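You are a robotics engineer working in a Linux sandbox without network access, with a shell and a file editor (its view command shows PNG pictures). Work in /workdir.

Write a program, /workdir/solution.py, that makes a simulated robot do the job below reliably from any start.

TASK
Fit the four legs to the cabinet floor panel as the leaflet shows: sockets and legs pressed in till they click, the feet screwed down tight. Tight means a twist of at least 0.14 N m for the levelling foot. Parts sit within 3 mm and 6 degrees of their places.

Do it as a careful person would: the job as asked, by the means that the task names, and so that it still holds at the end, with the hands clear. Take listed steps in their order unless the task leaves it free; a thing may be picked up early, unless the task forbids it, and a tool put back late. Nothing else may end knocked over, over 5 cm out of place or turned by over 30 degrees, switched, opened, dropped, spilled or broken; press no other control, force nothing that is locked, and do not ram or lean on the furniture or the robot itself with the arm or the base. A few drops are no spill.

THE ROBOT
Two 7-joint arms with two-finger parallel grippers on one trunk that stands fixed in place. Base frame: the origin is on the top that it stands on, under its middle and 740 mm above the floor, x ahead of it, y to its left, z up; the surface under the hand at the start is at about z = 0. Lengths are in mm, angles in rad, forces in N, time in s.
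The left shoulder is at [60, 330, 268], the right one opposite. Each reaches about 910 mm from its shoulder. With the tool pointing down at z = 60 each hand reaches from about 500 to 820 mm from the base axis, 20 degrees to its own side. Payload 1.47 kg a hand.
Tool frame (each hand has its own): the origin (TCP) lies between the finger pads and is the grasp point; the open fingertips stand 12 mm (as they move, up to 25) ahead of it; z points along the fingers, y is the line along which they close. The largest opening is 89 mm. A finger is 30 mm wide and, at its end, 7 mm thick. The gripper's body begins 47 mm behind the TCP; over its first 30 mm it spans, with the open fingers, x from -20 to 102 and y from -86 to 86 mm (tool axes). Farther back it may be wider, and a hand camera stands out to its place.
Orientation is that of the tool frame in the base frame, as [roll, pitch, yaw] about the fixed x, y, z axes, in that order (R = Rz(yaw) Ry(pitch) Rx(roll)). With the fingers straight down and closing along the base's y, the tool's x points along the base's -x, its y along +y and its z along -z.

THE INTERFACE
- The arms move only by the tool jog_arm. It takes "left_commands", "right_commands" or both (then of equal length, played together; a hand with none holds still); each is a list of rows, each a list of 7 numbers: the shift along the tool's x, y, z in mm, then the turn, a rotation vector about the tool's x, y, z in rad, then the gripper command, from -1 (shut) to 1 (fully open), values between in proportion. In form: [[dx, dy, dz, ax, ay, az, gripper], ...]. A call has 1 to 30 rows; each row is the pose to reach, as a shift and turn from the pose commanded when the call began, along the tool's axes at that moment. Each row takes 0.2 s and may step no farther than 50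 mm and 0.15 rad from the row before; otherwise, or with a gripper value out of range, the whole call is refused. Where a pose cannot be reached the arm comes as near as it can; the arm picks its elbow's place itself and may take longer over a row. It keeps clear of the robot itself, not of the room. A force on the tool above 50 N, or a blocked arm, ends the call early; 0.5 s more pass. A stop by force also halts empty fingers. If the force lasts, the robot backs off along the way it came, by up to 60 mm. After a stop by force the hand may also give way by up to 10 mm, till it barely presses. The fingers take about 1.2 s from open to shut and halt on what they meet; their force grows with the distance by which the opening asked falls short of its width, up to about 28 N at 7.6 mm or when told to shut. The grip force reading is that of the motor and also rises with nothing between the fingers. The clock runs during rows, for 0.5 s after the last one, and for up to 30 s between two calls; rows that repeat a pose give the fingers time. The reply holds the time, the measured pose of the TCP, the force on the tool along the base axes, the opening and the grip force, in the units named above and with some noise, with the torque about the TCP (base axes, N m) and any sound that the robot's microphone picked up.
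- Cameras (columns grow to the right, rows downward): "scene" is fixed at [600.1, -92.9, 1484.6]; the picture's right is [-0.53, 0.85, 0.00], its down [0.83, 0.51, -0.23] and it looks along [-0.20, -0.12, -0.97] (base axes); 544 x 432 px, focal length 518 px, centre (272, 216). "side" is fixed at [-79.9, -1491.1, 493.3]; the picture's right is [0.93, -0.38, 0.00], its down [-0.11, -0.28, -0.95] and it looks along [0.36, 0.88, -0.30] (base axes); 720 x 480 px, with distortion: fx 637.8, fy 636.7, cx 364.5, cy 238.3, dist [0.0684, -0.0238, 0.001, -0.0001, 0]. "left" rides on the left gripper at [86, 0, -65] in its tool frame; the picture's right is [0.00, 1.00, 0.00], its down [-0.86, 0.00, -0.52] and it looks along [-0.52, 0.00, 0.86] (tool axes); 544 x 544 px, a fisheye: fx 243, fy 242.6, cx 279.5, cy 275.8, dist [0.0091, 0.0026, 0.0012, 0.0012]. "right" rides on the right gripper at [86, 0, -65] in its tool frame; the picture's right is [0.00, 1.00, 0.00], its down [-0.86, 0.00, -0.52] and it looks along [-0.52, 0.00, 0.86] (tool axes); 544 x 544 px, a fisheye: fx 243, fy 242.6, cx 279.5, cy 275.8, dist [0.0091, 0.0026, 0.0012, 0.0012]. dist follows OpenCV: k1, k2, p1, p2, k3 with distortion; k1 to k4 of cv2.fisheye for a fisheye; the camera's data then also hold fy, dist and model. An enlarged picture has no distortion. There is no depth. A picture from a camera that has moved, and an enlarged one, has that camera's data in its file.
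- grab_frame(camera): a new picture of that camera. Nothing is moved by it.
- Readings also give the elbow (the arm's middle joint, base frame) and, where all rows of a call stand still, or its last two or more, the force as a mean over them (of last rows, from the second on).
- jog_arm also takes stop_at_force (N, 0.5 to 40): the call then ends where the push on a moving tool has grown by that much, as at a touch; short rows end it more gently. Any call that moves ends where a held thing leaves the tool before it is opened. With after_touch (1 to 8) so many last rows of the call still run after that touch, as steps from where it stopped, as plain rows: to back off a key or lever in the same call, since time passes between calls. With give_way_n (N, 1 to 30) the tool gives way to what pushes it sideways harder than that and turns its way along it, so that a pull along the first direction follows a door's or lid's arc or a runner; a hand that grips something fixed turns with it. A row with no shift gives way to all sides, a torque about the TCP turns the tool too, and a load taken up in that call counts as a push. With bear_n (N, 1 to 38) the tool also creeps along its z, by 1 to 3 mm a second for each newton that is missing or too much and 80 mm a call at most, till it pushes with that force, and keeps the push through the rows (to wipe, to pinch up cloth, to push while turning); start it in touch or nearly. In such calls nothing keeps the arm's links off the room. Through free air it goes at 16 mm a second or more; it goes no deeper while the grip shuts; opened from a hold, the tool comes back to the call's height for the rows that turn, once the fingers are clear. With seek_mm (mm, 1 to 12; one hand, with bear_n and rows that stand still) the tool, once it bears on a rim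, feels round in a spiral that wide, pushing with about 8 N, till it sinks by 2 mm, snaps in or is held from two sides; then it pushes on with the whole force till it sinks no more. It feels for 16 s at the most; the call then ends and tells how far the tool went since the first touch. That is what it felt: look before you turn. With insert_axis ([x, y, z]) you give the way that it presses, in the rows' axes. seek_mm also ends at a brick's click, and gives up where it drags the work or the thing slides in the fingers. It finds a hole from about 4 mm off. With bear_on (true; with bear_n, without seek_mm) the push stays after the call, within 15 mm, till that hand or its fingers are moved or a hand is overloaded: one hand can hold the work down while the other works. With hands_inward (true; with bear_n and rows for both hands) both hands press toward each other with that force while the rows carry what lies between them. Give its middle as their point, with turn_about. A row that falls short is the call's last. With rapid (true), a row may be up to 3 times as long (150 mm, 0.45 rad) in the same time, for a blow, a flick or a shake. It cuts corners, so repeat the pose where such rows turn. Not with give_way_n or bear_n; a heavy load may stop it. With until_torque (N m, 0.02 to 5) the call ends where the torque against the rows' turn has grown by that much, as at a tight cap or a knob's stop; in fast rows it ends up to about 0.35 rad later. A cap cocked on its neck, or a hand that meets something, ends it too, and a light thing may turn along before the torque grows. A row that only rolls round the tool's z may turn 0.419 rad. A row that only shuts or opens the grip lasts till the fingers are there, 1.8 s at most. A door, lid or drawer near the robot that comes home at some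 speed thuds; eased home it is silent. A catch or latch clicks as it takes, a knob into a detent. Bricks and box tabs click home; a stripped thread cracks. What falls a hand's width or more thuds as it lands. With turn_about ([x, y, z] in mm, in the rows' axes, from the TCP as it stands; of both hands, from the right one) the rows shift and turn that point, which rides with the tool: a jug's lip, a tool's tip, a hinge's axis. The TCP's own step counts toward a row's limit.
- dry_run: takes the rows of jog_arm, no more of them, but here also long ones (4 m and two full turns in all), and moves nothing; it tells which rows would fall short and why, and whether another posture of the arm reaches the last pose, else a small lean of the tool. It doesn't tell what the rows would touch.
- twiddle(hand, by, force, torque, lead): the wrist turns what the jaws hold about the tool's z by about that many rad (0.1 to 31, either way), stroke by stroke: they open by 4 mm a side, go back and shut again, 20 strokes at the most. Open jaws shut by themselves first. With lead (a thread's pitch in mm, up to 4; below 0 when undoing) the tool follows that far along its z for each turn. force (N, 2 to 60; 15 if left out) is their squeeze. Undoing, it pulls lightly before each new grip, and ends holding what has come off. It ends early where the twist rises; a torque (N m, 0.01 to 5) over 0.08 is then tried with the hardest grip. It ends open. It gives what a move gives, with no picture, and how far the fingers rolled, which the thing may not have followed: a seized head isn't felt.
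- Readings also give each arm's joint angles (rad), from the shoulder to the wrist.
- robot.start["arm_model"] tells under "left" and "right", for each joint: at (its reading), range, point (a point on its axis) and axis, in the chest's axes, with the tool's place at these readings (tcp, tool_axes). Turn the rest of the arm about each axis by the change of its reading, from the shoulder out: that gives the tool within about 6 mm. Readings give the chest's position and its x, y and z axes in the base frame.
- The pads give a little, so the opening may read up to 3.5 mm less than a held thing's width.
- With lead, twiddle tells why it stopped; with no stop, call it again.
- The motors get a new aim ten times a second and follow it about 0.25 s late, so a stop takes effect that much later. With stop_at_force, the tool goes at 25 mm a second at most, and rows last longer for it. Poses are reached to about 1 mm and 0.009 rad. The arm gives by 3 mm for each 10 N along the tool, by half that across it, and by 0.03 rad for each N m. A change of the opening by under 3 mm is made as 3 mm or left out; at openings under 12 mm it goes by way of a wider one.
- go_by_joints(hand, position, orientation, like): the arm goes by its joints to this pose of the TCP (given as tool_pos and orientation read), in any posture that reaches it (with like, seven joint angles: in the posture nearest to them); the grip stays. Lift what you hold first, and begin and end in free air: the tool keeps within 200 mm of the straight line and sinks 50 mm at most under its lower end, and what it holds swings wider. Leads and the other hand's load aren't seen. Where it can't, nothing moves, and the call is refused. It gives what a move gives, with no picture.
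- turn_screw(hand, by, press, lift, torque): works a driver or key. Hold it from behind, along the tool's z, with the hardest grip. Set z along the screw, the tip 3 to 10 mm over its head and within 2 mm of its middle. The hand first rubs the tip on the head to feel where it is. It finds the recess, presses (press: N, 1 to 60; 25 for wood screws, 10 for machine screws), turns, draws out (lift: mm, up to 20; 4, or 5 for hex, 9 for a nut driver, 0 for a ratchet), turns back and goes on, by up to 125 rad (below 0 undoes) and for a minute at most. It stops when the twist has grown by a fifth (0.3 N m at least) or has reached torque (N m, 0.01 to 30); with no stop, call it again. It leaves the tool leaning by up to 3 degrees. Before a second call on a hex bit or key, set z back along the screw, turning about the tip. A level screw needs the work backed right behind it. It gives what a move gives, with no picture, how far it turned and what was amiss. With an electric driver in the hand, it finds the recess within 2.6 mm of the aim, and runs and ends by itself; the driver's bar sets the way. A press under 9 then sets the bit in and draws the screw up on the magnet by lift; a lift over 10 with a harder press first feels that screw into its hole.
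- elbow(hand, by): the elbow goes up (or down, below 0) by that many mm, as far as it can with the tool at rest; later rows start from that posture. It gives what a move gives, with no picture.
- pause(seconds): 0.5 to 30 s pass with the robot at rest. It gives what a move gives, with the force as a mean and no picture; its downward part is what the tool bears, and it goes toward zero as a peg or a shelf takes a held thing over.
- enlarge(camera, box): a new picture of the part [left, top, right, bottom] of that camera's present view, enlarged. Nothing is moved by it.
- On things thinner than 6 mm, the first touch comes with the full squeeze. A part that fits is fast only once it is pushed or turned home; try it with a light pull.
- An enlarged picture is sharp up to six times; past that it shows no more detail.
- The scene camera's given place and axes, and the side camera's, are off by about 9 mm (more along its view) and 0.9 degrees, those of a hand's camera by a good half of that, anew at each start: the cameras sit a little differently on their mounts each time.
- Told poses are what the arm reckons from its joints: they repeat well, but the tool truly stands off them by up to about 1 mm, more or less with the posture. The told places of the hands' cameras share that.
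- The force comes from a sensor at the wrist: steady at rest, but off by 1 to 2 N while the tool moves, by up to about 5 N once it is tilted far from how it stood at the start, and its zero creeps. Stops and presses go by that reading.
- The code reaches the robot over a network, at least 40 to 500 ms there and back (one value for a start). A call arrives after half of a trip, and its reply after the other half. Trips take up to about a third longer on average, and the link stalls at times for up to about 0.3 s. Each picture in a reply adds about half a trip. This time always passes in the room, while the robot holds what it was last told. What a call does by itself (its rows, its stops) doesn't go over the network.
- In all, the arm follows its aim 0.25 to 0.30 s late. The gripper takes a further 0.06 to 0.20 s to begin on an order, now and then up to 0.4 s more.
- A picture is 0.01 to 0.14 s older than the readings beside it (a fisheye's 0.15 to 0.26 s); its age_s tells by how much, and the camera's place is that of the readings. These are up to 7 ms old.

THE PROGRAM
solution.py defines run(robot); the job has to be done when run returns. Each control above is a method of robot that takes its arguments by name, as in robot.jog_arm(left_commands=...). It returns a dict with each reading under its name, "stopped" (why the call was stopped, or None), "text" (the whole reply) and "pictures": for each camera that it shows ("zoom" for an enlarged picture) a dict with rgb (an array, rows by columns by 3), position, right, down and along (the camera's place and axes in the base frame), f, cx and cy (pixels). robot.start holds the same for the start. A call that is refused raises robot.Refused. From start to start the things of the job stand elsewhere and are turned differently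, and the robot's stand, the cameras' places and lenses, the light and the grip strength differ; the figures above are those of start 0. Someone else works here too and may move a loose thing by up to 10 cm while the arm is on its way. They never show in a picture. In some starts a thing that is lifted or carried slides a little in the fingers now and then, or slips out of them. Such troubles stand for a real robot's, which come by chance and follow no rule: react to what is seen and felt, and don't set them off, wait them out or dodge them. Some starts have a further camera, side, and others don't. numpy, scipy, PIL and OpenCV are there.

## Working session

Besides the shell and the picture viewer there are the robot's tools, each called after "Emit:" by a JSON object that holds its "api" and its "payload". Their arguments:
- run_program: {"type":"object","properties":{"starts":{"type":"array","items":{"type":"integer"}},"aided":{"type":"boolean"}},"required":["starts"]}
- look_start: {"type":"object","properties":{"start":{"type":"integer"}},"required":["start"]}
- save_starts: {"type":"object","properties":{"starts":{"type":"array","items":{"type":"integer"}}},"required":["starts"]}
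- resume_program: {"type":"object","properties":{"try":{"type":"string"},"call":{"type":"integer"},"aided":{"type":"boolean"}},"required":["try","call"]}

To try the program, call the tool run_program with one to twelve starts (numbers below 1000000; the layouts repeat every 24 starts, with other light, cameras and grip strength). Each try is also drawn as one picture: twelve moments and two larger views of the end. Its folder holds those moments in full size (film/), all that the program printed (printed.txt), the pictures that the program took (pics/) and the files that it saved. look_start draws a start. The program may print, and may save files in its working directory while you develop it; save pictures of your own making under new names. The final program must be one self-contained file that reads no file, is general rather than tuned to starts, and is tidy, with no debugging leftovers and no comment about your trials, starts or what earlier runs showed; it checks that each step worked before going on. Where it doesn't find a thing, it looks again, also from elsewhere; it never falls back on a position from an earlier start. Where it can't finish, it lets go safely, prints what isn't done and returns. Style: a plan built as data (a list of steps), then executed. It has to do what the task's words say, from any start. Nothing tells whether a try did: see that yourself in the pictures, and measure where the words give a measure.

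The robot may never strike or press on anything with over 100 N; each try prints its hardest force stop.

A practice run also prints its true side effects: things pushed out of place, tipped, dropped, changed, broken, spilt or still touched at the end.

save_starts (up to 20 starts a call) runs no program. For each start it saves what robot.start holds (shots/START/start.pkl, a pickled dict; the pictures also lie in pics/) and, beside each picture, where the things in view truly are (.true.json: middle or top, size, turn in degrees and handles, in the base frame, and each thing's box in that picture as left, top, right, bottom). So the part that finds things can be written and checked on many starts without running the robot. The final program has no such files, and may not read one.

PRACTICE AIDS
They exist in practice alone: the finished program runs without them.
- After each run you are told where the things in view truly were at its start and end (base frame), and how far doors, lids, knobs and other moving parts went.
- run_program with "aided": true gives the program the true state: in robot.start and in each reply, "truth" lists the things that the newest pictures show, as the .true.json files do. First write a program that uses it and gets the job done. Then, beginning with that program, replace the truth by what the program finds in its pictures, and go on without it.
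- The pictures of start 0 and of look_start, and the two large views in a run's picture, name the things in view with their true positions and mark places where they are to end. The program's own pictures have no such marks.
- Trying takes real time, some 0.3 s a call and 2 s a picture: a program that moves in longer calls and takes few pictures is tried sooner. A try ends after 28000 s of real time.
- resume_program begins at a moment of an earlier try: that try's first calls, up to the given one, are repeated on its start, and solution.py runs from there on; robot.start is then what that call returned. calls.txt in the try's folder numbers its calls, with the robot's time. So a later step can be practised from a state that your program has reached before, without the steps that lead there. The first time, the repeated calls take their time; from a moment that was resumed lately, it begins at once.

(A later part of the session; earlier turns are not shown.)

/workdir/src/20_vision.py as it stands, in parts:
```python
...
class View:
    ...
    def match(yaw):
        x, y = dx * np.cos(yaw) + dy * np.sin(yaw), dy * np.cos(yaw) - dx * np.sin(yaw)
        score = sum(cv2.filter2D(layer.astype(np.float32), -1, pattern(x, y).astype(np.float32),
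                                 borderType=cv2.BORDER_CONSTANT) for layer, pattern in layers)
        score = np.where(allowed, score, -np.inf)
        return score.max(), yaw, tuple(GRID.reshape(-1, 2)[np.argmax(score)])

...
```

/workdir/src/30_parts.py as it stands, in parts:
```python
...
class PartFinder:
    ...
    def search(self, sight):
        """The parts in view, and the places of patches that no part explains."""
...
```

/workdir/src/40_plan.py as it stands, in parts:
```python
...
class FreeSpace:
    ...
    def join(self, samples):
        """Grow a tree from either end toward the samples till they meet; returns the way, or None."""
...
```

Emit:
{"api": "run_program", "payload": {"starts": [12,13,15,20,22,24], "aided": true}}

```text
start 12: the program ran to its end; ended at 1116 s after 449 calls; force stops 0; side effects: none; picture: runs/019_start12/film.png
truly, at the start (base frame, mm): cabinet floor panel middle [389.0, -229.0, 9.0], turned -41.0 degrees; corner socket middle [85.0, -63.0, 22.0], turned 88.0 degrees; threaded leg middle [304.0, 85.0, 16.0], turned -140.0 degrees; levelling foot middle [151.0, 13.0, 20.0], turned 151.0 degrees; corner socket middle [792.0, -403.0, 22.0], turned -86.0 degrees; threaded leg middle [336.0, -545.0, 16.0], turned 3.0 degrees; levelling foot middle [748.0, -266.0, 20.0], turned 146.0 degrees; corner socket middle [110.0, 96.0, 22.0], turned -32.0 degrees; threaded leg middle [231.0, 123.0, 16.0], turned -131.0 degrees; levelling foot middle [15.0, -154.0, 20.0], turned -175.0 degrees; corner socket middle [560.0, -539.0, 22.0], turned 11.0 degrees; threaded leg middle [659.0, -454.0, 16.0], turned -40.0 degrees; levelling foot middle [744.0, -540.0, 20.0], turned 144.0 degrees; leaflet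 middle [620.0, 46.0, 133.0], turned -41.0 degrees
truly, at the end (base frame, mm): cabinet floor panel middle [389.0, -230.0, 9.0], turned -41.0 degrees; corner socket middle [201.0, -178.0, 28.0], turned 117.0 degrees; threaded leg middle [201.0, -178.0, 76.0], turned -18.0 degrees; levelling foot middle [201.0, -178.0, 121.0], turned 152.0 degrees; corner socket middle [576.0, -282.0, 28.0], turned 46.0 degrees; threaded leg middle [464.0, -409.0, 76.0], turned -46.0 degrees; levelling foot middle [464.0, -409.0, 121.0], turned 122.0 degrees; corner socket middle [314.0, -50.0, 28.0], turned -75.0 degrees; threaded leg middle [314.0, -50.0, 76.0], turned -17.0 degrees; levelling foot middle [314.0, -50.0, 121.0], turned 67.0 degrees; corner socket middle [464.0, -409.0, 28.0], turned 22.0 degrees; threaded leg middle [576.0, -282.0, 76.0], turned -72.0 degrees; levelling foot middle [576.0, -282.0, 121.0], turned 88.0 degrees; carpenter pencil middle [345.0, 414.0, 4.0], turned -59.0 degrees
, 'torque': 0.25} q[ 0.47 -0.19  0.36  2.47  0.07  0.87  0.69] fingers rolled=2.007 strokes=2
  #430 t1027 jog r [313.  -49.9 145.6] tilt1 w70.0 F[0.6, 0.2, 0.1] 
  #431 t1036 twi r [313.  -49.3 145.3] tilt2 w70.0 F[0.6, 0.4, 0.1] {'by': 2.0, 'torque': 0.25} q[ 0.46 -0.19  0.38  2.47  0.08  0.87  0.69] fingers rolled=2.007 strokes=2
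  #432 t1038 jog r [313.4 -49.5 145.4] tilt1 w70.0 F[0.6, 0.6, -0.4] 
  #433 t1046 twi r [313.7 -49.1 144.3] tilt2 w70.0 F[0.7, 0.4, 0.1] {'by': 2.0, 'torque': 0.25} q[ 0.44 -0.18  0.39  2.47  0.08  0.87  0.69] fingers rolled=2.007 strokes=2
  #434 t1049 jog r [313.9 -49.4 144.2] tilt2 w70.0 F[0.6, 0.6, -0.3] 
  #435 t1058 twi r [313.6 -48.9 143.3] tilt2 w70.5 F[0.8, 0.6, 0.2] {'by': 2.0, 'torque': 0.25} q[ 0.43 -0.18  0.41  2.47  0.08  0.87  0.71] fingers rolled=2.007 strokes=2
  #436 t1060 jog r [313.9 -49.7 143.6] tilt1 w70.5 F[0.9, 0.4, 0.1] 
  #437 t1068 twi r [313.4 -50.  142.5] tilt1 w70.5 F[1.0, 0.7, 0.1] {'by': 2.0, 'torque': 0.25} q[ 0.42 -0.19  0.41  2.48  0.09  0.86  0.7 ] fingers rolled=2.007 strokes=2
  #438 t1070 jog r [313.3 -49.8 142.6] tilt1 w70.5 F[0.9, 0.3, 0.1] 
  #439 t1079 twi r [313.2 -49.5 141.4] tilt2 w70.5 F[0.6, 0.6, 0.6] {'by': 2.0, 'torque': 0.25} q[ 0.41 -0.18  0.42  2.48  0.08  0.86  0.7 ] fingers rolled=2.007 strokes=2
  #440 t1081 jog r [313.7 -50.  141.5] tilt2 w70.8 F[0.7, 0.6, 0.2] 
  #441 t1089 twi r [312.5 -49.8 140.6] tilt2 w70.8 F[0.8, 0.6, 0.3] {'by': 2.0, 'torque': 0.25} q[ 0.41 -0.18  0.43  2.48  0.08  0.86  0.7 ] fingers rolled=2.007 strokes=2
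  #442 t1092 jog r [313.  -49.8 140.9] tilt2 w70.8 F[1.0, 0.1, 0.6] 
  #443 t1106 twi r [313.6 -49.8 140.9] tilt2 w70.8 F[1.0, 0.7, 0.4] {'by': 2.0, 'torque': 0.25} q[ 0.56 -0.16  0.27  2.47  0.06  0.87 -0.97] fingers rolled=0.541 strokes=2 STOP the twist at the wrist rose to the torque asked for
  #444 t1107 jog r [313.  -49.7 235.6] tilt2 w70.8 F[0.7, 0.7, 0.4] 
  #445 t1109 jog r [313.1 -49.9 235.8] tilt2 w88.8 F[0.7, 0.6, 0.4] 
  #447 pic 59 right
    refine_panel (0.1s) (389.7,-228.8,139.1) moved 0.5 sup 0.89 hits 435
    seat_error (0.0s) -0.8 sup 0.63
    notice (0.1s)  | loose  doubts 13
Done: screw down foot 4
== take the hands away (call 447, real 834s)
  #448 t1113 go_ r [ 367.3 -402.2  282.3] tilt2 w88.8 F[0.6, 0.7, 0.2]  q[-0.37 -0.55  0.13  2.38  0.04  1.32 -0.49] dq0.01 dp1.8
  #449 t1115 go_ r [ 126.3 -569.5  312.1] tilt0 w88.8 F[0.9, 0.4, 0.2]  q[-1.26 -0.81 -0.03  2.45 -0.02  1.49  0.02] dq0.04 dp2.2
Done: take the hands away

start 13: the program ran to its end; ended at 1154 s after 450 calls; force stops 0; side effects: none; picture: runs/019_start13/film.png
truly, at the start (base frame, mm): cabinet floor panel middle [411.0, 396.0, 9.0], turned -35.0 degrees; corner socket middle [622.0, 612.0, 22.0], turned 66.0 degrees; threaded leg middle [748.0, 423.0, 16.0], turned -94.0 degrees; levelling foot middle [808.0, 307.0, 20.0], turned 48.0 degrees; corner socket middle [127.0, 202.0, 22.0], turned 150.0 degrees; threaded leg middle [299.0, 137.0, 16.0], turned -76.0 degrees; levelling foot middle [350.0, -198.0, 20.0], turned -10.0 degrees; corner socket middle [823.0, 521.0, 22.0], turned -72.0 degrees; threaded leg middle [637.0, 221.0, 16.0], turned 40.0 degrees; levelling foot middle [663.0, 487.0, 20.0], turned 59.0 degrees; corner socket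 middle [111.0, 76.0, 22.0], turned 31.0 degrees; threaded leg middle [260.0, -46.0, 16.0], turned 87.0 degrees; levelling foot middle [137.0, -55.0, 20.0], turned -135.0 degrees; leaflet middle [671.0, 28.0, 133.0], turned -142.0 degrees
truly, at the end (base frame, mm): cabinet floor panel middle [411.0, 398.0, 9.0], turned -35.0 degrees; corner socket middle [318.0, 569.0, 28.0], turned 59.0 degrees; threaded leg middle [603.0, 366.0, 76.0], turned 64.0 degrees; levelling foot middle [318.0, 569.0, 121.0], turned 179.0 degrees; corner socket middle [219.0, 430.0, 28.0], turned 113.0 degrees; threaded leg middle [318.0, 569.0, 76.0], turned 51.0 degrees; levelling foot middle [603.0, 366.0, 121.0], turned 59.0 degrees; corner socket middle [603.0, 366.0, 28.0], turned -78.0 degrees; threaded leg middle [504.0, 227.0, 76.0], turned 33.0 degrees; levelling foot middle [504.0, 227.0, 121.0], turned 51.0 degrees; corner socket middle [504.0, 227.0, 28.0], turned 53.0 degrees; threaded leg middle [219.0, 430.0, 76.0], turned -50.0 degrees; levelling foot middle [219.0, 430.0, 121.0], turned -17.0 degrees; tape measure middle [338.0, -427.0, 17.0], turned -110.0 degrees
-0.6] 
  #431 t1063 twi l [317.  570.4 147.7] tilt2 w69.9 F[-0.4, -0.3, -0.4] {'by': 2.0, 'torque': 0.25} q[-0.38 -0.31 -0.39  2.58 -0.11  0.85  0.2 ] fingers rolled=2.007 strokes=2
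  #432 t1065 jog l [317.1 570.5 147.4] tilt2 w69.9 F[-0.6, -0.5, -0.2] 
  #433 t1074 twi l [316.3 569.4 147.2] tilt2 w69.9 F[-0.6, -0.3, -0.3] {'by': 2.0, 'torque': 0.25} q[-0.38 -0.31 -0.38  2.58 -0.11  0.84  0.2 ] fingers rolled=2.007 strokes=2
  #434 t1076 jog l [316.1 569.6 147.3] tilt2 w69.9 F[-0.4, -0.4, -0.5] 
  #435 t1085 twi l [316.4 569.7 146.3] tilt2 w70.5 F[-0.3, -0.3, -0.5] {'by': 2.0, 'torque': 0.25} q[-0.39 -0.31 -0.37  2.59 -0.11  0.84  0.2 ] fingers rolled=2.007 strokes=2
  #436 t1087 jog l [316.3 569.3 146.2] tilt2 w70.5 F[-0.3, -0.2, -0.5] 
  #437 t1096 twi l [316.6 569.3 146.3] tilt2 w70.5 F[-0.7, -0.3, -0.1] {'by': 2.0, 'torque': 0.25} q[-0.4  -0.31 -0.36  2.59 -0.1   0.84  0.2 ] fingers rolled=2.007 strokes=2
  #438 t1098 jog l [316.1 569.4 145.9] tilt2 w70.5 F[-0.1, -0.3, -0.3] 
  #439 t1106 twi l [316.1 569.5 145.2] tilt2 w70.5 F[-0.3, -0.4, -0.5] {'by': 2.0, 'torque': 0.25} q[-0.41 -0.3  -0.36  2.59 -0.09  0.84  0.2 ] fingers rolled=2.007 strokes=2
  #440 t1109 jog l [316.6 569.1 145.7] tilt2 w70.9 F[0.3, -0.4, -0.3] 
  #441 t1117 twi l [315.9 569.3 145.6] tilt2 w70.9 F[-0.3, -0.3, -0.1] {'by': 2.0, 'torque': 0.25} q[-0.41 -0.3  -0.35  2.59 -0.09  0.84  0.2 ] fingers rolled=2.007 strokes=2
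  #442 t1119 jog l [316.  569.4 145.7] tilt2 w70.9 F[-0.4, -0.4, -0.5] 
  #443 t1128 twi l [316.1 569.7 144.7] tilt2 w70.9 F[-0.5, -0.1, -0.7] {'by': 2.0, 'torque': 0.25} q[-0.42 -0.3  -0.35  2.58 -0.09  0.84  0.2 ] fingers rolled=2.007 strokes=2
  #444 t1130 jog l [316.1 569.7 144.4] tilt2 w70.9 F[-0.5, -0.3, -0.6] 
  #445 t1146 twi l [316.1 569.5 145.1] tilt2 w69.9 F[-0.2, -0.7, -0.6] {'by': 2.0, 'torque': 0.25} q[-0.65 -0.28 -0.12  2.59  0.01  0.84  1.79] fingers rolled=0.541 strokes=2 STOP the twist at the wrist rose to the torque asked for
  #446 t1147 jog l [315.8 569.1 239.1] tilt2 w69.9 F[-0.5, -0.2, -0.5] 
  #447 t1148 jog l [316.  569.  240.3] tilt2 w88.7 F[-0.1, -0.2, -0.4] 
  #449 pic 58 left
    refine_panel (0.1s) (409.3,397.2,144.5) moved 0.9 sup 0.81 hits 471
    seat_error (0.0s) -1.4 sup 0.63
    notice (0.1s)  | loose  doubts 12
Done: screw down foot 4
== take the hands away (call 449, real 878s)
  #450 t1154 go_ l [ 26.3 578.4 312.1] tilt0 w88.7 F[-0.1, 0.2, -0.4]  q[-1.65 -0.81 -0.03  2.45 -0.02  1.49  0.03] dq0.05 dp1.8
Done: take the hands away

start 15: the program ran to its end; ended at 649 s after 318 calls; force stops 0; side effects: none; picture: runs/019_start15/film.png
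truly, at the start (base frame, mm): cabinet floor panel middle [371.0, -337.0, 9.0], turned 38.0 degrees; corner socket middle [209.0, -113.0, 22.0], turned -137.0 degrees; threaded leg middle [289.0, -34.0, 16.0], turned -95.0 degrees; levelling foot middle [60.0, 87.0, 20.0], turned 140.0 degrees; corner socket middle [599.0, -535.0, 22.0], turned -9.0 degrees; threaded leg middle [763.0, -515.0, 16.0], turned -42.0 degrees; levelling foot middle [672.0, -604.0, 20.0], turned 65.0 degrees; corner socket middle [7.0, -208.0, 22.0], turned -4.0 degrees; threaded leg middle [173.0, 181.0, 16.0], turned 1.0 degrees; levelling foot middle [163.0, 3.0, 20.0], turned -51.0 degrees; corner socket middle [642.0, -441.0, 22.0], turned -75.0 degrees; threaded leg middle [486.0, -549.0, 16.0], turned -49.0 degrees; levelling foot middle [906.0, -319.0, 20.0], turned -142.0 degrees; leaflet middle [539.0, 20.0, 133.0], turned -48.0 degrees
truly, at the end (base frame, mm): cabinet floor panel middle [371.0, -337.0, 9.0], turned 38.0 degrees; corner socket middle [181.0, -378.0, 28.0], turned -174.0 degrees; threaded leg middle [456.0, -162.0, 76.0], turned -164.0 degrees; levelling foot middle [60.0, 87.0, 20.0], turned 140.0 degrees; corner socket middle [456.0, -162.0, 28.0], turned 17.0 degrees; threaded leg middle [561.0, -296.0, 76.0], turned -77.0 degrees; levelling foot middle [672.0, -604.0, 20.0], turned 65.0 degrees; corner socket middle [286.0, -512.0, 28.0], turned -178.0 degrees; threaded leg middle [181.0, -378.0, 76.0], turned 24.0 degrees; levelling foot middle [456.0, -162.0, 121.0], turned -80.0 degrees; corner socket middle [561.0, -296.0, 28.0], turned -52.0 degrees; threaded leg middle [286.0, -512.0, 76.0], turned -37.0 degrees; levelling foot middle [906.0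, -319.0, 20.0], turned -142.0 degrees; leaflet middle [539.0, 20.0, 133.0], turned -48.0 degrees
36 -0.29  1.18 -1.  ] fingers rolled=2.007 strokes=2
  #303 t573 jog l [ 457.3 -161.   146.3] tilt1 w70.4 F[0.2, -0.3, -0.2] 
  #304 t581 twi l [ 456.6 -162.3  145.9] tilt1 w70.4 F[0.3, -0.5, -0.3] {'by': 2.0, 'torque': 0.25} q[ 0.59  0.69  0.44  1.35 -0.29  1.19 -1.  ] fingers rolled=2.007 strokes=2
  #305 t584 jog l [ 456.1 -162.2  146.2] tilt1 w70.4 F[0.5, -0.5, -0.3] 
  #306 t592 twi l [ 456.7 -160.9  145.1] tilt1 w70.8 F[0.2, -0.4, -0.6] {'by': 2.0, 'torque': 0.25} q[ 0.58  0.69  0.45  1.36 -0.3   1.18 -1.  ] fingers rolled=2.007 strokes=2
  #307 t594 jog l [ 456.3 -162.   145.2] tilt1 w70.8 F[0.2, -0.5, -0.2] 
  #308 t603 twi l [ 456.2 -162.   144.5] tilt1 w70.8 F[0.3, -0.2, -0.4] {'by': 2.0, 'torque': 0.25} q[ 0.58  0.7   0.45  1.35 -0.3   1.19 -1.  ] fingers rolled=2.007 strokes=2
  #309 t605 jog l [ 456.6 -161.9  144.8] tilt2 w70.8 F[0.1, 0.2, -0.5] 
  #310 t614 twi l [ 457.  -160.7  143. ] tilt1 w70.4 F[0.1, -0.3, -0.2] {'by': 2.0, 'torque': 0.25} q[ 0.58  0.69  0.45  1.36 -0.31  1.18 -1.  ] fingers rolled=2.007 strokes=2
  #311 t616 jog l [ 457.2 -160.6  143.8] tilt1 w70.4 F[0.3, -0.3, -0.1] 
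  #312 t624 twi l [ 456.3 -162.3  143. ] tilt1 w70.4 F[0.4, -0.3, -0.3] {'by': 2.0, 'torque': 0.25} q[ 0.58  0.7   0.46  1.35 -0.31  1.19 -0.99] fingers rolled=2.007 strokes=2
  #313 t627 jog l [ 457.2 -161.8  143.4] tilt1 w70.4 F[0.3, -0.4, -0.5] 
  #314 t644 twi l [ 456.7 -162.   143.2] tilt2 w70.0 F[0.1, -0.3, -0.1] {'by': 2.0, 'torque': 0.25} q[ 0.74  0.66  0.22  1.37 -0.17  1.16  0.23] fingers rolled=0.89 strokes=2 STOP the twist at the wrist rose to the torque asked for
  #315 t646 jog l [ 456.7 -162.4  237.8] tilt2 w70.0 F[0.0, 0.0, -0.5] 
  #316 t647 jog l [ 456.8 -162.3  238. ] tilt2 w88.8 F[0.1, 0.0, -0.4] 
  #318 pic 48 left
    refine_panel (0.0s) (369.4,-335.9,37.8) moved 0.3 sup 0.81 hits 357
    seat_error (0.0s) -1.3 sup 0.71
    notice (0.1s) f0(58,92)r637e5.6 | loose fff doubts 3
Done: screw down foot 1
== screw down foot 2 (call 318, real 494s)
screw down foot 2: no foot can be brought to hole 2
screw down foot 2: no foot can be brought to hole 2
screw down foot 2: no foot can be brought to hole 2
screw down foot 2: no foot can be brought to hole 2
screw down foot 2: no foot can be brought to hole 2
screw down foot 2: no foot can be brought to hole 2
screw down foot 2: no foot can be brought to hole 2
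screw down foot 2: no foot can be brought to hole 2
Not done: screw down foot 2; screw down foot 3; screw down foot 4; take the hands away

start 20: the program ran to its end; ended at 1035 s after 457 calls; force stops 0; side effects: none; picture: runs/019_start20/film.png
truly, at the start (base frame, mm): cabinet floor panel middle [409.0, 314.0, 9.0], turned 134.0 degrees; corner socket middle [614.0, 512.0, 22.0], turned -68.0 degrees; threaded leg middle [689.0, 342.0, 16.0], turned -127.0 degrees; levelling foot middle [500.0, 578.0, 20.0], turned -160.0 degrees; corner socket middle [90.0, -47.0, 22.0], turned 112.0 degrees; threaded leg middle [182.0, 77.0, 16.0], turned 32.0 degrees; levelling foot middle [404.0, -148.0, 20.0], turned 80.0 degrees; corner socket middle [584.0, 417.0, 22.0], turned -125.0 degrees; threaded leg middle [817.0, 411.0, 16.0], turned 123.0 degrees; levelling foot middle [721.0, 568.0, 20.0], turned 104.0 degrees; corner socket middle [59.0, 92.0, 22.0], turned -35.0 degrees; threaded leg middle [228.0, -77.0, 16.0], turned 64.0 degrees; levelling foot middle [374.0, -28.0, 20.0], turned -71.0 degrees; leaflet middle [693.0, 36.0, 133.0], turned -128.0 degrees
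truly, at the end (base frame, mm): cabinet floor panel middle [410.0, 318.0, 9.0], turned 134.0 degrees; corner socket middle [349.0, 503.0, 28.0], turned -55.0 degrees; threaded leg middle [592.0, 251.0, 76.0], turned 59.0 degrees; levelling foot middle [349.0, 503.0, 121.0], turned -162.0 degrees; corner socket middle [470.0, 133.0, 28.0], turned 70.0 degrees; threaded leg middle [227.0, 385.0, 76.0], turned -38.0 degrees; levelling foot middle [470.0, 133.0, 121.0], turned 121.0 degrees; corner socket middle [592.0, 251.0, 28.0], turned -144.0 degrees; threaded leg middle [349.0, 503.0, 76.0], turned 53.0 degrees; levelling foot middle [592.0, 251.0, 121.0], turned 68.0 degrees; corner socket middle [227.0, 385.0, 28.0], turned -83.0 degrees; threaded leg middle [470.0, 133.0, 76.0], turned -4.0 degrees; levelling foot middle [227.0, 385.0, 121.0], turned 16.0 degrees; tape measure middle [338.0, -427.0, 17.0], turned -110.0 degrees
0.8, -0.1, -0.9] 
  #438 t950 twi l [349.4 502.8 147.2] tilt2 w70.3 F[-0.5, 0.1, -0.7] {'by': 2.0, 'torque': 0.25} q[-0.28 -0.36 -0.28  2.63 -0.09  0.85  0.21] fingers rolled=2.007 strokes=2
  #439 t952 jog l [349.6 503.  146.9] tilt2 w70.3 F[-0.4, -0.3, -0.7] 
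  #440 t960 twi l [349.4 503.  146.1] tilt2 w70.0 F[-1.0, -0.3, -0.7] {'by': 2.0, 'torque': 0.25} q[-0.29 -0.35 -0.27  2.63 -0.08  0.84  0.19] fingers rolled=2.007 strokes=2
  #441 t962 jog l [349.2 503.4 145.9] tilt2 w70.0 F[-0.8, -0.4, -0.5] 
  #442 t970 twi l [349.5 503.  145.6] tilt2 w70.0 F[-0.6, -0.2, -0.9] {'by': 2.0, 'torque': 0.25} q[-0.3  -0.35 -0.26  2.63 -0.08  0.84  0.21] fingers rolled=2.007 strokes=2
  #443 t972 jog l [349.2 502.9 145.4] tilt2 w70.0 F[-0.2, -0.1, -0.7] 
  #444 t980 twi l [349.5 502.6 145. ] tilt2 w70.0 F[-0.7, -0.2, -0.9] {'by': 2.0, 'torque': 0.25} q[-0.3  -0.35 -0.25  2.64 -0.07  0.84  0.19] fingers rolled=2.007 strokes=2
  #445 t982 jog l [349.5 502.4 144.4] tilt2 w70.0 F[-0.3, 0.0, -1.0] 
  #446 t991 twi l [349.3 502.8 144.6] tilt2 w70.0 F[-0.3, -0.3, -0.8] {'by': 2.0, 'torque': 0.25} q[-0.31 -0.35 -0.24  2.64 -0.07  0.84  0.2 ] fingers rolled=2.007 strokes=2
  #447 t993 jog l [349.2 503.1 144.4] tilt2 w70.0 F[-0.6, -0.5, -0.9] 
  #448 t1001 twi l [349.3 503.1 143.6] tilt2 w70.3 F[-0.7, -0.3, -0.8] {'by': 2.0, 'torque': 0.25} q[-0.32 -0.35 -0.24  2.64 -0.07  0.83  0.2 ] fingers rolled=2.007 strokes=2
  #449 t1003 jog l [349.4 503.6 143.8] tilt2 w70.3 F[-0.7, -0.4, -1.0] 
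  #450 t1012 twi l [349.4 503.1 143.1] tilt2 w70.3 F[-0.6, -0.3, -0.6] {'by': 2.0, 'torque': 0.25} q[-0.32 -0.34 -0.24  2.64 -0.06  0.84  0.19] fingers rolled=2.007 strokes=2
  #451 t1014 jog l [349.2 502.9 143. ] tilt2 w70.3 F[-0.5, -0.5, -0.8] 
  #452 t1028 twi l [349.  503.  143.1] tilt2 w70.3 F[-0.3, -0.5, -0.7] {'by': 2.0, 'torque': 0.25} q[-0.58 -0.32  0.02  2.62  0.06  0.85  1.8 ] fingers rolled=0.524 strokes=2 STOP the twist at the wrist rose to the torque asked for
  #453 t1029 jog l [348.7 502.5 237.8] tilt2 w70.3 F[-0.3, -0.4, -0.7] 
  #454 t1030 jog l [348.3 502.6 238.2] tilt2 w88.8 F[0.0, -0.2, -0.6] 
  #456 pic 62 left
    refine_panel (0.1s) (412.1,316.8,134.5) moved 0.6 sup 0.78 hits 411
    seat_error (0.0s) -1.4 sup 0.67
    notice (0.1s)  | loose s doubts 7
Done: screw down foot 4
== take the hands away (call 456, real 786s)
  #457 t1035 go_ l [ 77.9 578.5 312.6] tilt0 w88.8 F[-0.3, -0.5, -0.9]  q[-1.52 -0.8   0.01  2.45  0.01  1.49 -0.01] dq0.02 dp1.4
Done: take the hands away

start 22: the program ran to its end; ended at 593 s after 323 calls; force stops 0; side effects: none; picture: runs/019_start22/film.png
truly, at the start (base frame, mm): cabinet floor panel middle [439.0, 123.0, 9.0], turned 88.0 degrees; corner socket middle [865.0, 13.0, 22.0], turned -37.0 degrees; threaded leg middle [624.0, -133.0, 16.0], turned -126.0 degrees; levelling foot middle [663.0, 39.0, 20.0], turned 32.0 degrees; corner socket middle [-118.0, 13.0, 22.0], turned 178.0 degrees; threaded leg middle [172.0, 279.0, 16.0], turned -176.0 degrees; levelling foot middle [232.0, -109.0, 20.0], turned -14.0 degrees; corner socket middle [645.0, 172.0, 22.0], turned 147.0 degrees; threaded leg middle [884.0, -90.0, 16.0], turned 93.0 degrees; levelling foot middle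 [738.0, -202.0, 20.0], turned -133.0 degrees; corner socket middle [71.0, 145.0, 22.0], turned 78.0 degrees; threaded leg middle [163.0, -171.0, 16.0], turned -90.0 degrees; levelling foot middle [130.0, -16.0, 20.0], turned -3.0 degrees; leaflet middle [414.0, -334.0, 133.0], turned 177.0 degrees; carpenter pencil middle [899.0, -387.0, 4.0], turned 166.0 degrees
truly, at the end (base frame, mm): cabinet floor panel middle [440.0, 123.0, 9.0], turned 88.0 degrees; corner socket middle [519.0, -55.0, 28.0], turned -143.0 degrees; threaded leg middle [362.0, 301.0, 76.0], turned -46.0 degrees; levelling foot middle [663.0, 39.0, 20.0], turned 32.0 degrees; corner socket middle [532.0, 294.0, 28.0], turned -1.0 degrees; threaded leg middle [349.0, -49.0, 76.0], turned -30.0 degrees; levelling foot middle [232.0, -109.0, 20.0], turned -14.0 degrees; corner socket middle [362.0, 301.0, 28.0], turned 160.0 degrees; threaded leg middle [884.0, -90.0, 16.0], turned 93.0 degrees; levelling foot middle [738.0, -202.0, 20.0], turned -133.0 degrees; corner socket middle [349.0, -49.0, 28.0], turned -178.0 degrees; threaded leg middle [519.0, -55.0, 76.0], turned -59.0 degrees; levelling foot middle [130.0, -16.0, 20.0], turned -3.0 degrees; leaflet middle [414.0, -334.0, 133.0], turned 177.0 degrees
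42  2.15  1.09  1.08 -2.37] dq0.04 dp1.5
  #305 pic 42 right
    refine_panel (0.0s) (441.7,122.3,87.9) moved 0.0 sup 0.00 hits 0
    notice (0.1s) l0(-133,141,1)r243e1.8 | loose ffffll doubts 7
  #306 t563 jog r [-119.2  140.9   90.2] tilt60 w52.4 F[-2.1, -1.1, 4.5] 
  #307 t566 jog r [-118.5  141.3   29.5] tilt60 w52.4 F[-2.2, -1.1, 4.4] {'stop_at_force': 6.0}
  #308 t568 jog r [-118.5  141.4   29.7] tilt60 w32.1 F[-2.0, -1.0, 4.6] 
  #309 t569 jog r [-119.   140.3  129.7] tilt60 w32.1 F[-2.2, -1.2, 3.9] 
  #310 t572 go_ r [ 64.1 116.1 109.6] tilt57 w32.1 F[-1.4, -0.9, 4.0]  q[ 0.88  0.39  0.29  2.12  0.87  1.23 -1.08] dq0.01 dp0.6
  #311 t575 go_ r [529.2 -65.4 171.8] tilt30 w32.1 F[0.1, -0.7, 2.3]  q[0.29 0.44 0.04 1.65 0.48 1.31 0.96] dq0.01 dp0.5
  #313 pic 43 right
    refine_hold (0.0s) end [21.94  0.   65.07] d [-1.42  0.84  0.97] tilt -0.6 sup 0.75 hits 45
    refine_hold (0.0s) end [-30.12   0.   -26.11] d [ 0.07 -0.01  1.47] tilt 0.6 sup 0.30 hits 17
    refine_panel (0.0s) (440.8,121.9,88.0) moved 1.4 sup 0.73 hits 350
  #314 t577 jog r [530.4 -66.3 152.1] tilt29 w32.1 F[0.3, -0.7, 2.2] 
  #315 t579 jog r [530.4 -65.2 123. ] tilt29 w32.1 F[0.0, -0.5, 2.4] {'stop_at_force': 5.0}
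  #316 t580 jog r [529.4 -66.4 122.2] tilt29 w32.1 F[0.3, -0.6, 2.5] 
  #317 t583 jog r [529.6 -65.2  92.8] tilt29 w32.1 F[-1.1, -0.1, 3.4] {'stop_at_force': 5.0} STOP stopped in row 12 (right hand): touch
  #318 t587 jog r [529.8 -65.   91.3] tilt30 w32.1 F[-16.6, -7.8, 38.0] {'bear_n': 38.0} heard=snap
  #319 t589 jog r [529.4 -65.5  91.2] tilt30 w48.1 F[0.4, -0.7, 2.6] 
  #320 t590 jog r [529.3 -65.3 169.1] tilt29 w48.1 F[0.2, -0.8, 2.1] 
  #321 t591 jog r [529.8 -65.2 168.9] tilt29 w88.8 F[0.3, -0.7, 2.7] 
  #323 pic 44 right
    refine_panel (0.0s) (441.0,121.8,88.0) moved 0.4 sup 0.64 hits 400
    seat_error (0.0s) 0.3 sup 0.62
    notice (0.2s) f0(664,39)r262e1.1 f0(237,-111)r416e5.2 | loose ffffl doubts 7
Done: press in leg 3
== press in leg 4 (call 323, real 446s)
press in leg 4: no leg can be brought to hole 4
press in leg 4: no leg can be brought to hole 4
press in leg 4: no leg can be brought to hole 4
press in leg 4: no leg can be brought to hole 4
press in leg 4: no leg can be brought to hole 4
press in leg 4: no leg can be brought to hole 4
press in leg 4: no leg can be brought to hole 4
press in leg 4: no leg can be brought to hole 4
Not done: press in leg 4; screw down foot 1; screw down foot 2; screw down foot 3; screw down foot 4; take the hands away

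start 24: the program ran to its end; ended at 886 s after 396 calls; force stops 1, the hardest at 50 N; side effects: none; picture: runs/019_start24/film.png
truly, at the start (base frame, mm): cabinet floor panel middle [300.0, -231.0, 9.0], turned -88.0 degrees; corner socket middle [192.0, 101.0, 22.0], turned -10.0 degrees; threaded leg middle [531.0, -22.0, 16.0], turned 112.0 degrees; levelling foot middle [598.0, 118.0, 20.0], turned -114.0 degrees; corner socket middle [357.0, -729.0, 22.0], turned -16.0 degrees; threaded leg middle [63.0, -476.0, 16.0], turned -128.0 degrees; levelling foot middle [246.0, -553.0, 20.0], turned 96.0 degrees; corner socket middle [429.0, 80.0, 22.0], turned -22.0 degrees; threaded leg middle [286.0, 223.0, 16.0], turned -102.0 degrees; levelling foot middle [470.0, 164.0, 20.0], turned -5.0 degrees; corner socket middle [568.0, -646.0, 22.0], turned 138.0 degrees; threaded leg middle [36.0, -587.0, 16.0], turned 146.0 degrees; levelling foot middle [516.0, -522.0, 20.0], turned -94.0 degrees; leaflet middle [692.0, -237.0, 133.0], turned -86.0 degrees
truly, at the end (base frame, mm): cabinet floor panel middle [300.0, -232.0, 9.0], turned -88.0 degrees; corner socket middle [208.0, -60.0, 28.0], turned -38.0 degrees; threaded leg middle [378.0, -53.0, 76.0], turned 27.0 degrees; levelling foot middle [378.0, -53.0, 121.0], turned -129.0 degrees; corner socket middle [222.0, -410.0, 28.0], turned -45.0 degrees; threaded leg middle [222.0, -410.0, 76.0], turned -33.0 degrees; levelling foot middle [222.0, -410.0, 121.0], turned 113.0 degrees; corner socket middle [378.0, -53.0, 28.0], turned -38.0 degrees; threaded leg middle [208.0, -60.0, 76.0], turned 60.0 degrees; levelling foot middle [208.0, -60.0, 121.0], turned -79.0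 degrees; corner socket middle [392.0, -403.0, 28.0], turned 152.0 degrees; threaded leg middle [392.0, -403.0, 76.0], turned -21.0 degrees; levelling foot middle [392.0, -403.0, 121.0], turned -96.0 degrees
6.6] tilt2 w69.9 F[0.1, 0.3, -0.1] 
  #377 t804 twi l [378.3 -52.5 145.8] tilt2 w69.9 F[-0.3, -0.1, 0.1] {'by': 2.0, 'torque': 0.25} q[ 0.5   0.22  0.4   2.02 -0.1   0.95 -0.8 ] fingers rolled=2.007 strokes=2
  #378 t807 jog l [378.5 -52.4 146.4] tilt2 w69.9 F[-0.2, 0.1, 0.3] 
  #379 t815 twi l [377.7 -53.3 145.2] tilt2 w69.9 F[-0.3, 0.0, -0.5] {'by': 2.0, 'torque': 0.25} q[ 0.49  0.23  0.41  2.02 -0.11  0.95 -0.79] fingers rolled=2.007 strokes=2
  #380 t817 jog l [377.8 -54.  145. ] tilt2 w69.9 F[-0.3, 0.1, -0.2] 
  #381 t824 twi l [378.5 -52.7 144.5] tilt2 w69.9 F[-0.4, 0.0, -0.3] {'by': 2.0, 'torque': 0.25} q[ 0.47  0.23  0.43  2.02 -0.11  0.94 -0.8 ] fingers rolled=2.007 strokes=2
  #382 t826 jog l [378.2 -53.2 144.4] tilt2 w69.9 F[0.0, -0.4, -0.3] 
  #383 t835 twi l [378.6 -52.5 143.4] tilt2 w70.5 F[-0.5, -0.3, -0.3] {'by': 2.0, 'torque': 0.25} q[ 0.46  0.23  0.44  2.02 -0.11  0.94 -0.8 ] fingers rolled=2.007 strokes=2
  #384 t837 jog l [379.1 -52.6 143.2] tilt2 w70.5 F[-0.3, -0.5, 0.0] 
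  #385 t845 twi l [378.5 -53.4 142.4] tilt2 w70.5 F[-0.2, -0.2, 0.1] {'by': 2.0, 'torque': 0.25} q[ 0.45  0.24  0.45  2.02 -0.12  0.94 -0.8 ] fingers rolled=2.007 strokes=2
  #386 t847 jog l [378.2 -53.2 142.3] tilt2 w70.5 F[-0.2, 0.4, -0.1] 
  #387 t855 twi l [378.3 -52.9 141.8] tilt2 w70.5 F[-0.3, -0.2, -0.1] {'by': 2.0, 'torque': 0.25} q[ 0.44  0.24  0.46  2.02 -0.13  0.95 -0.79] fingers rolled=2.007 strokes=2
  #388 t857 jog l [378.  -52.2 141.7] tilt2 w70.5 F[-0.5, -0.5, -0.1] 
  #389 t865 twi l [378.8 -53.  140.4] tilt2 w70.7 F[-0.4, -0.2, -0.2] {'by': 2.0, 'torque': 0.25} q[ 0.43  0.24  0.47  2.02 -0.13  0.94 -0.8 ] fingers rolled=2.007 strokes=2
  #390 t867 jog l [378.5 -52.  141.2] tilt2 w70.7 F[-0.4, -0.1, 0.1] 
  #391 t881 twi l [378.4 -52.2 140.9] tilt2 w71.2 F[-0.4, -0.2, 0.3] {'by': 2.0, 'torque': 0.25} q[ 0.61  0.23  0.29  2.02 -0.1   0.95  0.85] fingers rolled=0.646 strokes=2 STOP the twist at the wrist rose to the torque asked for
  #392 t882 jog l [378.5 -51.8 235.7] tilt2 w71.2 F[-0.4, -0.1, -0.3] 
  #393 t883 jog l [378.6 -52.  236. ] tilt2 w88.9 F[-0.5, -0.1, -0.1] 
  #395 pic 53 left
    refine_panel (0.1s) (299.8,-231.5,92.4) moved 0.9 sup 0.77 hits 469
    seat_error (0.0s) -0.7 sup 0.70
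    notice (0.1s)  | loose  doubts 6
Done: screw down foot 4
== take the hands away (call 395, real 686s)
  #396 t886 go_ l [278.9 450.4 313.4] tilt0 w88.9 F[-0.6, -0.1, -0.2]  q[-0.5  -0.8  -0.    2.45  0.    1.49 -0.01] dq0.01 dp0.9
Done: take the hands away
```

```bash
cd /workdir; cat > dg.py <<'EOF'
import sys,glob,re
for a in sys.argv[1:]:
  for run in sorted(glob.glob(f'runs/{a}*')):
    L=open(run+'/printed.txt').read().split('\n'); out=[]; seat=[]; last=None; call=''
    for l in L:
        m=re.match(r'  (#\d+) ',l)
        if m: call=m.group(1)
        if 'seat_error' in l: seat.append('/'.join(l.split()[2::2]))
        elif l and not l.startswith((' ','==','Done')):
            if l!=last: out.append(f'{call} {l[:150]}')
            last=l
        elif 'REFUSED' in l: out.append(l[:130])
        elif 'STOP' in l and 'touch' not in l and 'rose to the torque' not in l: out.append(re.sub(r' q\[.*?\]','',l)[:260])
        elif 'seek_mm' in l: out.append(l[:170])
        elif 'heard' in l and 'heard=snap' not in l: out.append(re.sub(r' q\[.*?\]','',l)[:200])
        elif 'refine_hold' in l:
            m=re.search(r'd \[(.*?)\] tilt (\S+) sup (\S+)',l); d=[float(x) for x in m.group(1).split()]
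            if float(m.group(3))>0.45 and (max(map(abs,d))>3 or abs(float(m.group(2)))>3): out.append(call+l[:150])
    n=sum('Done' in l for l in L); v=sum('visit' in l for l in L); b=sum("'bear_n': 10}" in l for l in L); sp=sum('spot [' in l for l in L)
    print(f'## {run[5:]} done {n}/17 {call} visits {v} stops {sp} softbear {b} seat',' '.join(seat))
    for o in out[:25]: print('   ',o)
EOF
python3 dg.py 019
```

```text
Traceback (most recent call last):
  File "/workdir/dg.py", line 17, in <module>
    m=re.search(r'd \[(.*?)\] tilt (\S+) sup (\S+)',l); d=[float(x) for x in m.group(1).split()]
                                                           ~~~~~^^^
ValueError: could not convert string to float: '45.98]'
```

```bash
cd /workdir; sed -i "s/r'd \\\\\[(.\*?)/r' d \\\\[(.*?)/" dg.py; grep -n "re.search" dg.py; python3 dg.py 019
```

```text
17:            m=re.search(r' d \[(.*?)\] tilt (\S+) sup (\S+)',l); d=[float(x) for x in m.group(1).split()]
## 019_start12 done 17/17 #449 visits 1 stops 2 softbear 3 seat 0.2/0.92 0.5/0.92 0.5/0.91 0.6/0.92 0.2/0.51 0.6/0.25 0.3/0.35 -0.4/0.52 -0.5/0.69 -1.1/0.71 -0.8/0.69 -0.8/0.63
    #136 press in socket 4: the fingers did not close on the socket
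    #140 press in socket 4: the socket is not where it was
      #214 go_by_joints REFUSED go_by_joints was refused: it found no way there; nothing moved {'hand': 'right', 'position': [584.6144
      #224 t400 jog r [ 585.2 -294.8   81.9] tilt76 w32.5 F[-0.6, 0.3, 0.0] {'bear_n': 38.0, 'seek_mm': 5} he first touch=[-1.0, -1.2, -26.2] heard=snap STOP stopped in row 3
    #325 screw down foot 2: the foot has to be taken in another way
## 019_start13 done 17/17 #450 visits 1 stops 2 softbear 1 seat 0.9/0.97 0.5/0.89 0.5/0.97 0.6/0.93 0.9/0.40 0.6/0.55 0.7/0.47 0.8/0.59 -1.0/0.74 -1.1/0.71 -0.7/0.64 -1.4/0.63
      #72 go_by_joints REFUSED go_by_joints was refused: it found no way there; nothing moved {'hand': 'right', 'position': [453.07275
    #194    refine_hold (0.0s) end [-43.26   0.    -6.25] d [-2.26  0.11  6.55] tilt 4.3 sup 0.46 hits 28
      #247 t474 jog l [329.7 585.2  89.9] tilt43 w32.5 F[-0.5, -0.8, 1.1] {'bear_n': 38.0, 'seek_mm': 5} he first touch=[2.3, 3.0, -26.9] heard=snap STOP stopped in row 3 (le
    #264    refine_hold (0.0s) end [-0.13  0.   39.06] d [ 1.03 -0.14  4.19] tilt 2.2 sup 0.71 hits 33
    #365 screw down foot 3: the foot has to be taken in another way
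## 019_start15 done 13/17 #318 visits 1 stops 1 softbear 3 seat 0.3/0.92 0.3/0.82 0.4/0.90 0.3/0.95 0.8/0.43 0.8/0.44 0.8/0.42 0.6/0.45 -1.3/0.71
    #73 press in socket 1: the fingers did not close on the socket
    #255 press in leg 4: the leg has to be taken in another way
    #318 screw down foot 2: no foot can be brought to hole 2
    #318 Not done: screw down foot 2; screw down foot 3; screw down foot 4; take the hands away
## 019_start20 done 17/17 #457 visits 6 stops 0 softbear 2 seat 0.1/0.79 0.3/0.81 0.2/0.94 0.6/0.94 -0.7/0.47 0.7/0.42 0.8/0.42 1.0/0.39 -0.7/0.69 -0.7/0.69 -1.1/0.55 -1.4/0.67
      #105 t160 go_ l [305.8 -13.7 135.9] tilt15 w10.6 F[7.4, 4.8, -0.2]  dq0.43 dp220.2 heard=thud STOP stopped (left hand): the held thing left the tool
    #105 press in socket 2: a socket has slipped out of the left hand
      #124 t192 jog r [171.7 -28.7 148. ] tilt17 w7.6 F[0.3, 0.4, 0.4]  STOP stopped in row 5 (right hand): the held thing left the tool
    #124 press in socket 2: a socket has slipped out of the right hand
      #126 t194 go_ r [171.7 -28.7 147.9] tilt17 w0.0 F[0.4, 0.4, 0.3]  dq1.23 dp351.3 STOP stopped (right hand): the held thing left the tool
    #126 press in socket 2: the right arm stopped: stopped (right hand): the held thing left the tool; the commanded pose is now the measured one
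## 019_start22 done 11/17 #323 visits 5 stops 3 softbear 2 seat 0.7/0.94 0.2/0.90 0.2/0.97 0.3/0.78 0.4/0.42 -0.1/0.54 0.3/0.62
    #54 find the parts: the right arm finds no clear way
      #62 go_by_joints REFUSED go_by_joints was refused: it found no way there; nothing moved {'hand': 'left', 'position': [-169.14794
      #64 go_by_joints REFUSED go_by_joints was refused: it found no way there; nothing moved {'hand': 'left', 'position': [-169.14794
    #88 press in socket 1: the socket is not clearly seen
      #162 go_by_joints REFUSED go_by_joints was refused: it found no way there; nothing moved {'hand': 'left', 'position': [-34.51668
    #199 press in leg 1: the leg has to be taken in another way
      #234 go_by_joints REFUSED go_by_joints was refused: it found no way there; nothing moved {'hand': 'left', 'position': [-354.1792
      #295 t547 jog r [363.8 -53.4  89.4] tilt43 w32.1 F[-1.3, -1.0, 4.1] {'bear_n': 38.0, 'seek_mm': 5} he first touch=[-0.2, -0.1, -25.6] heard=snap STOP stopped in row 3 (
    #323 press in leg 4: no leg can be brought to hole 4
    #323 Not done: press in leg 4; screw down foot 1; screw down foot 2; screw down foot 3; screw down foot 4; take the hands away
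## 019_start24 done 17/17 #396 visits 0 stops 0 softbear 0 seat 0.6/0.93 0.5/0.92 0.4/0.92 0.8/0.93 0.6/0.56 0.4/0.66 0.1/0.41 0.2/0.52 -1.0/0.71 -0.6/0.60 -0.8/0.66 -0.7/0.70
      #76 t106 jog r [208.4 -59.1  46.3] tilt0 w40.3 F[-1.8, 0.2, 0.8] {'bear_n': 38.0} heard=snap STOP stopped in row 4 (right hand): the force on the tool passed its limit at 50 N (the readings are from after the stop); the commande
```

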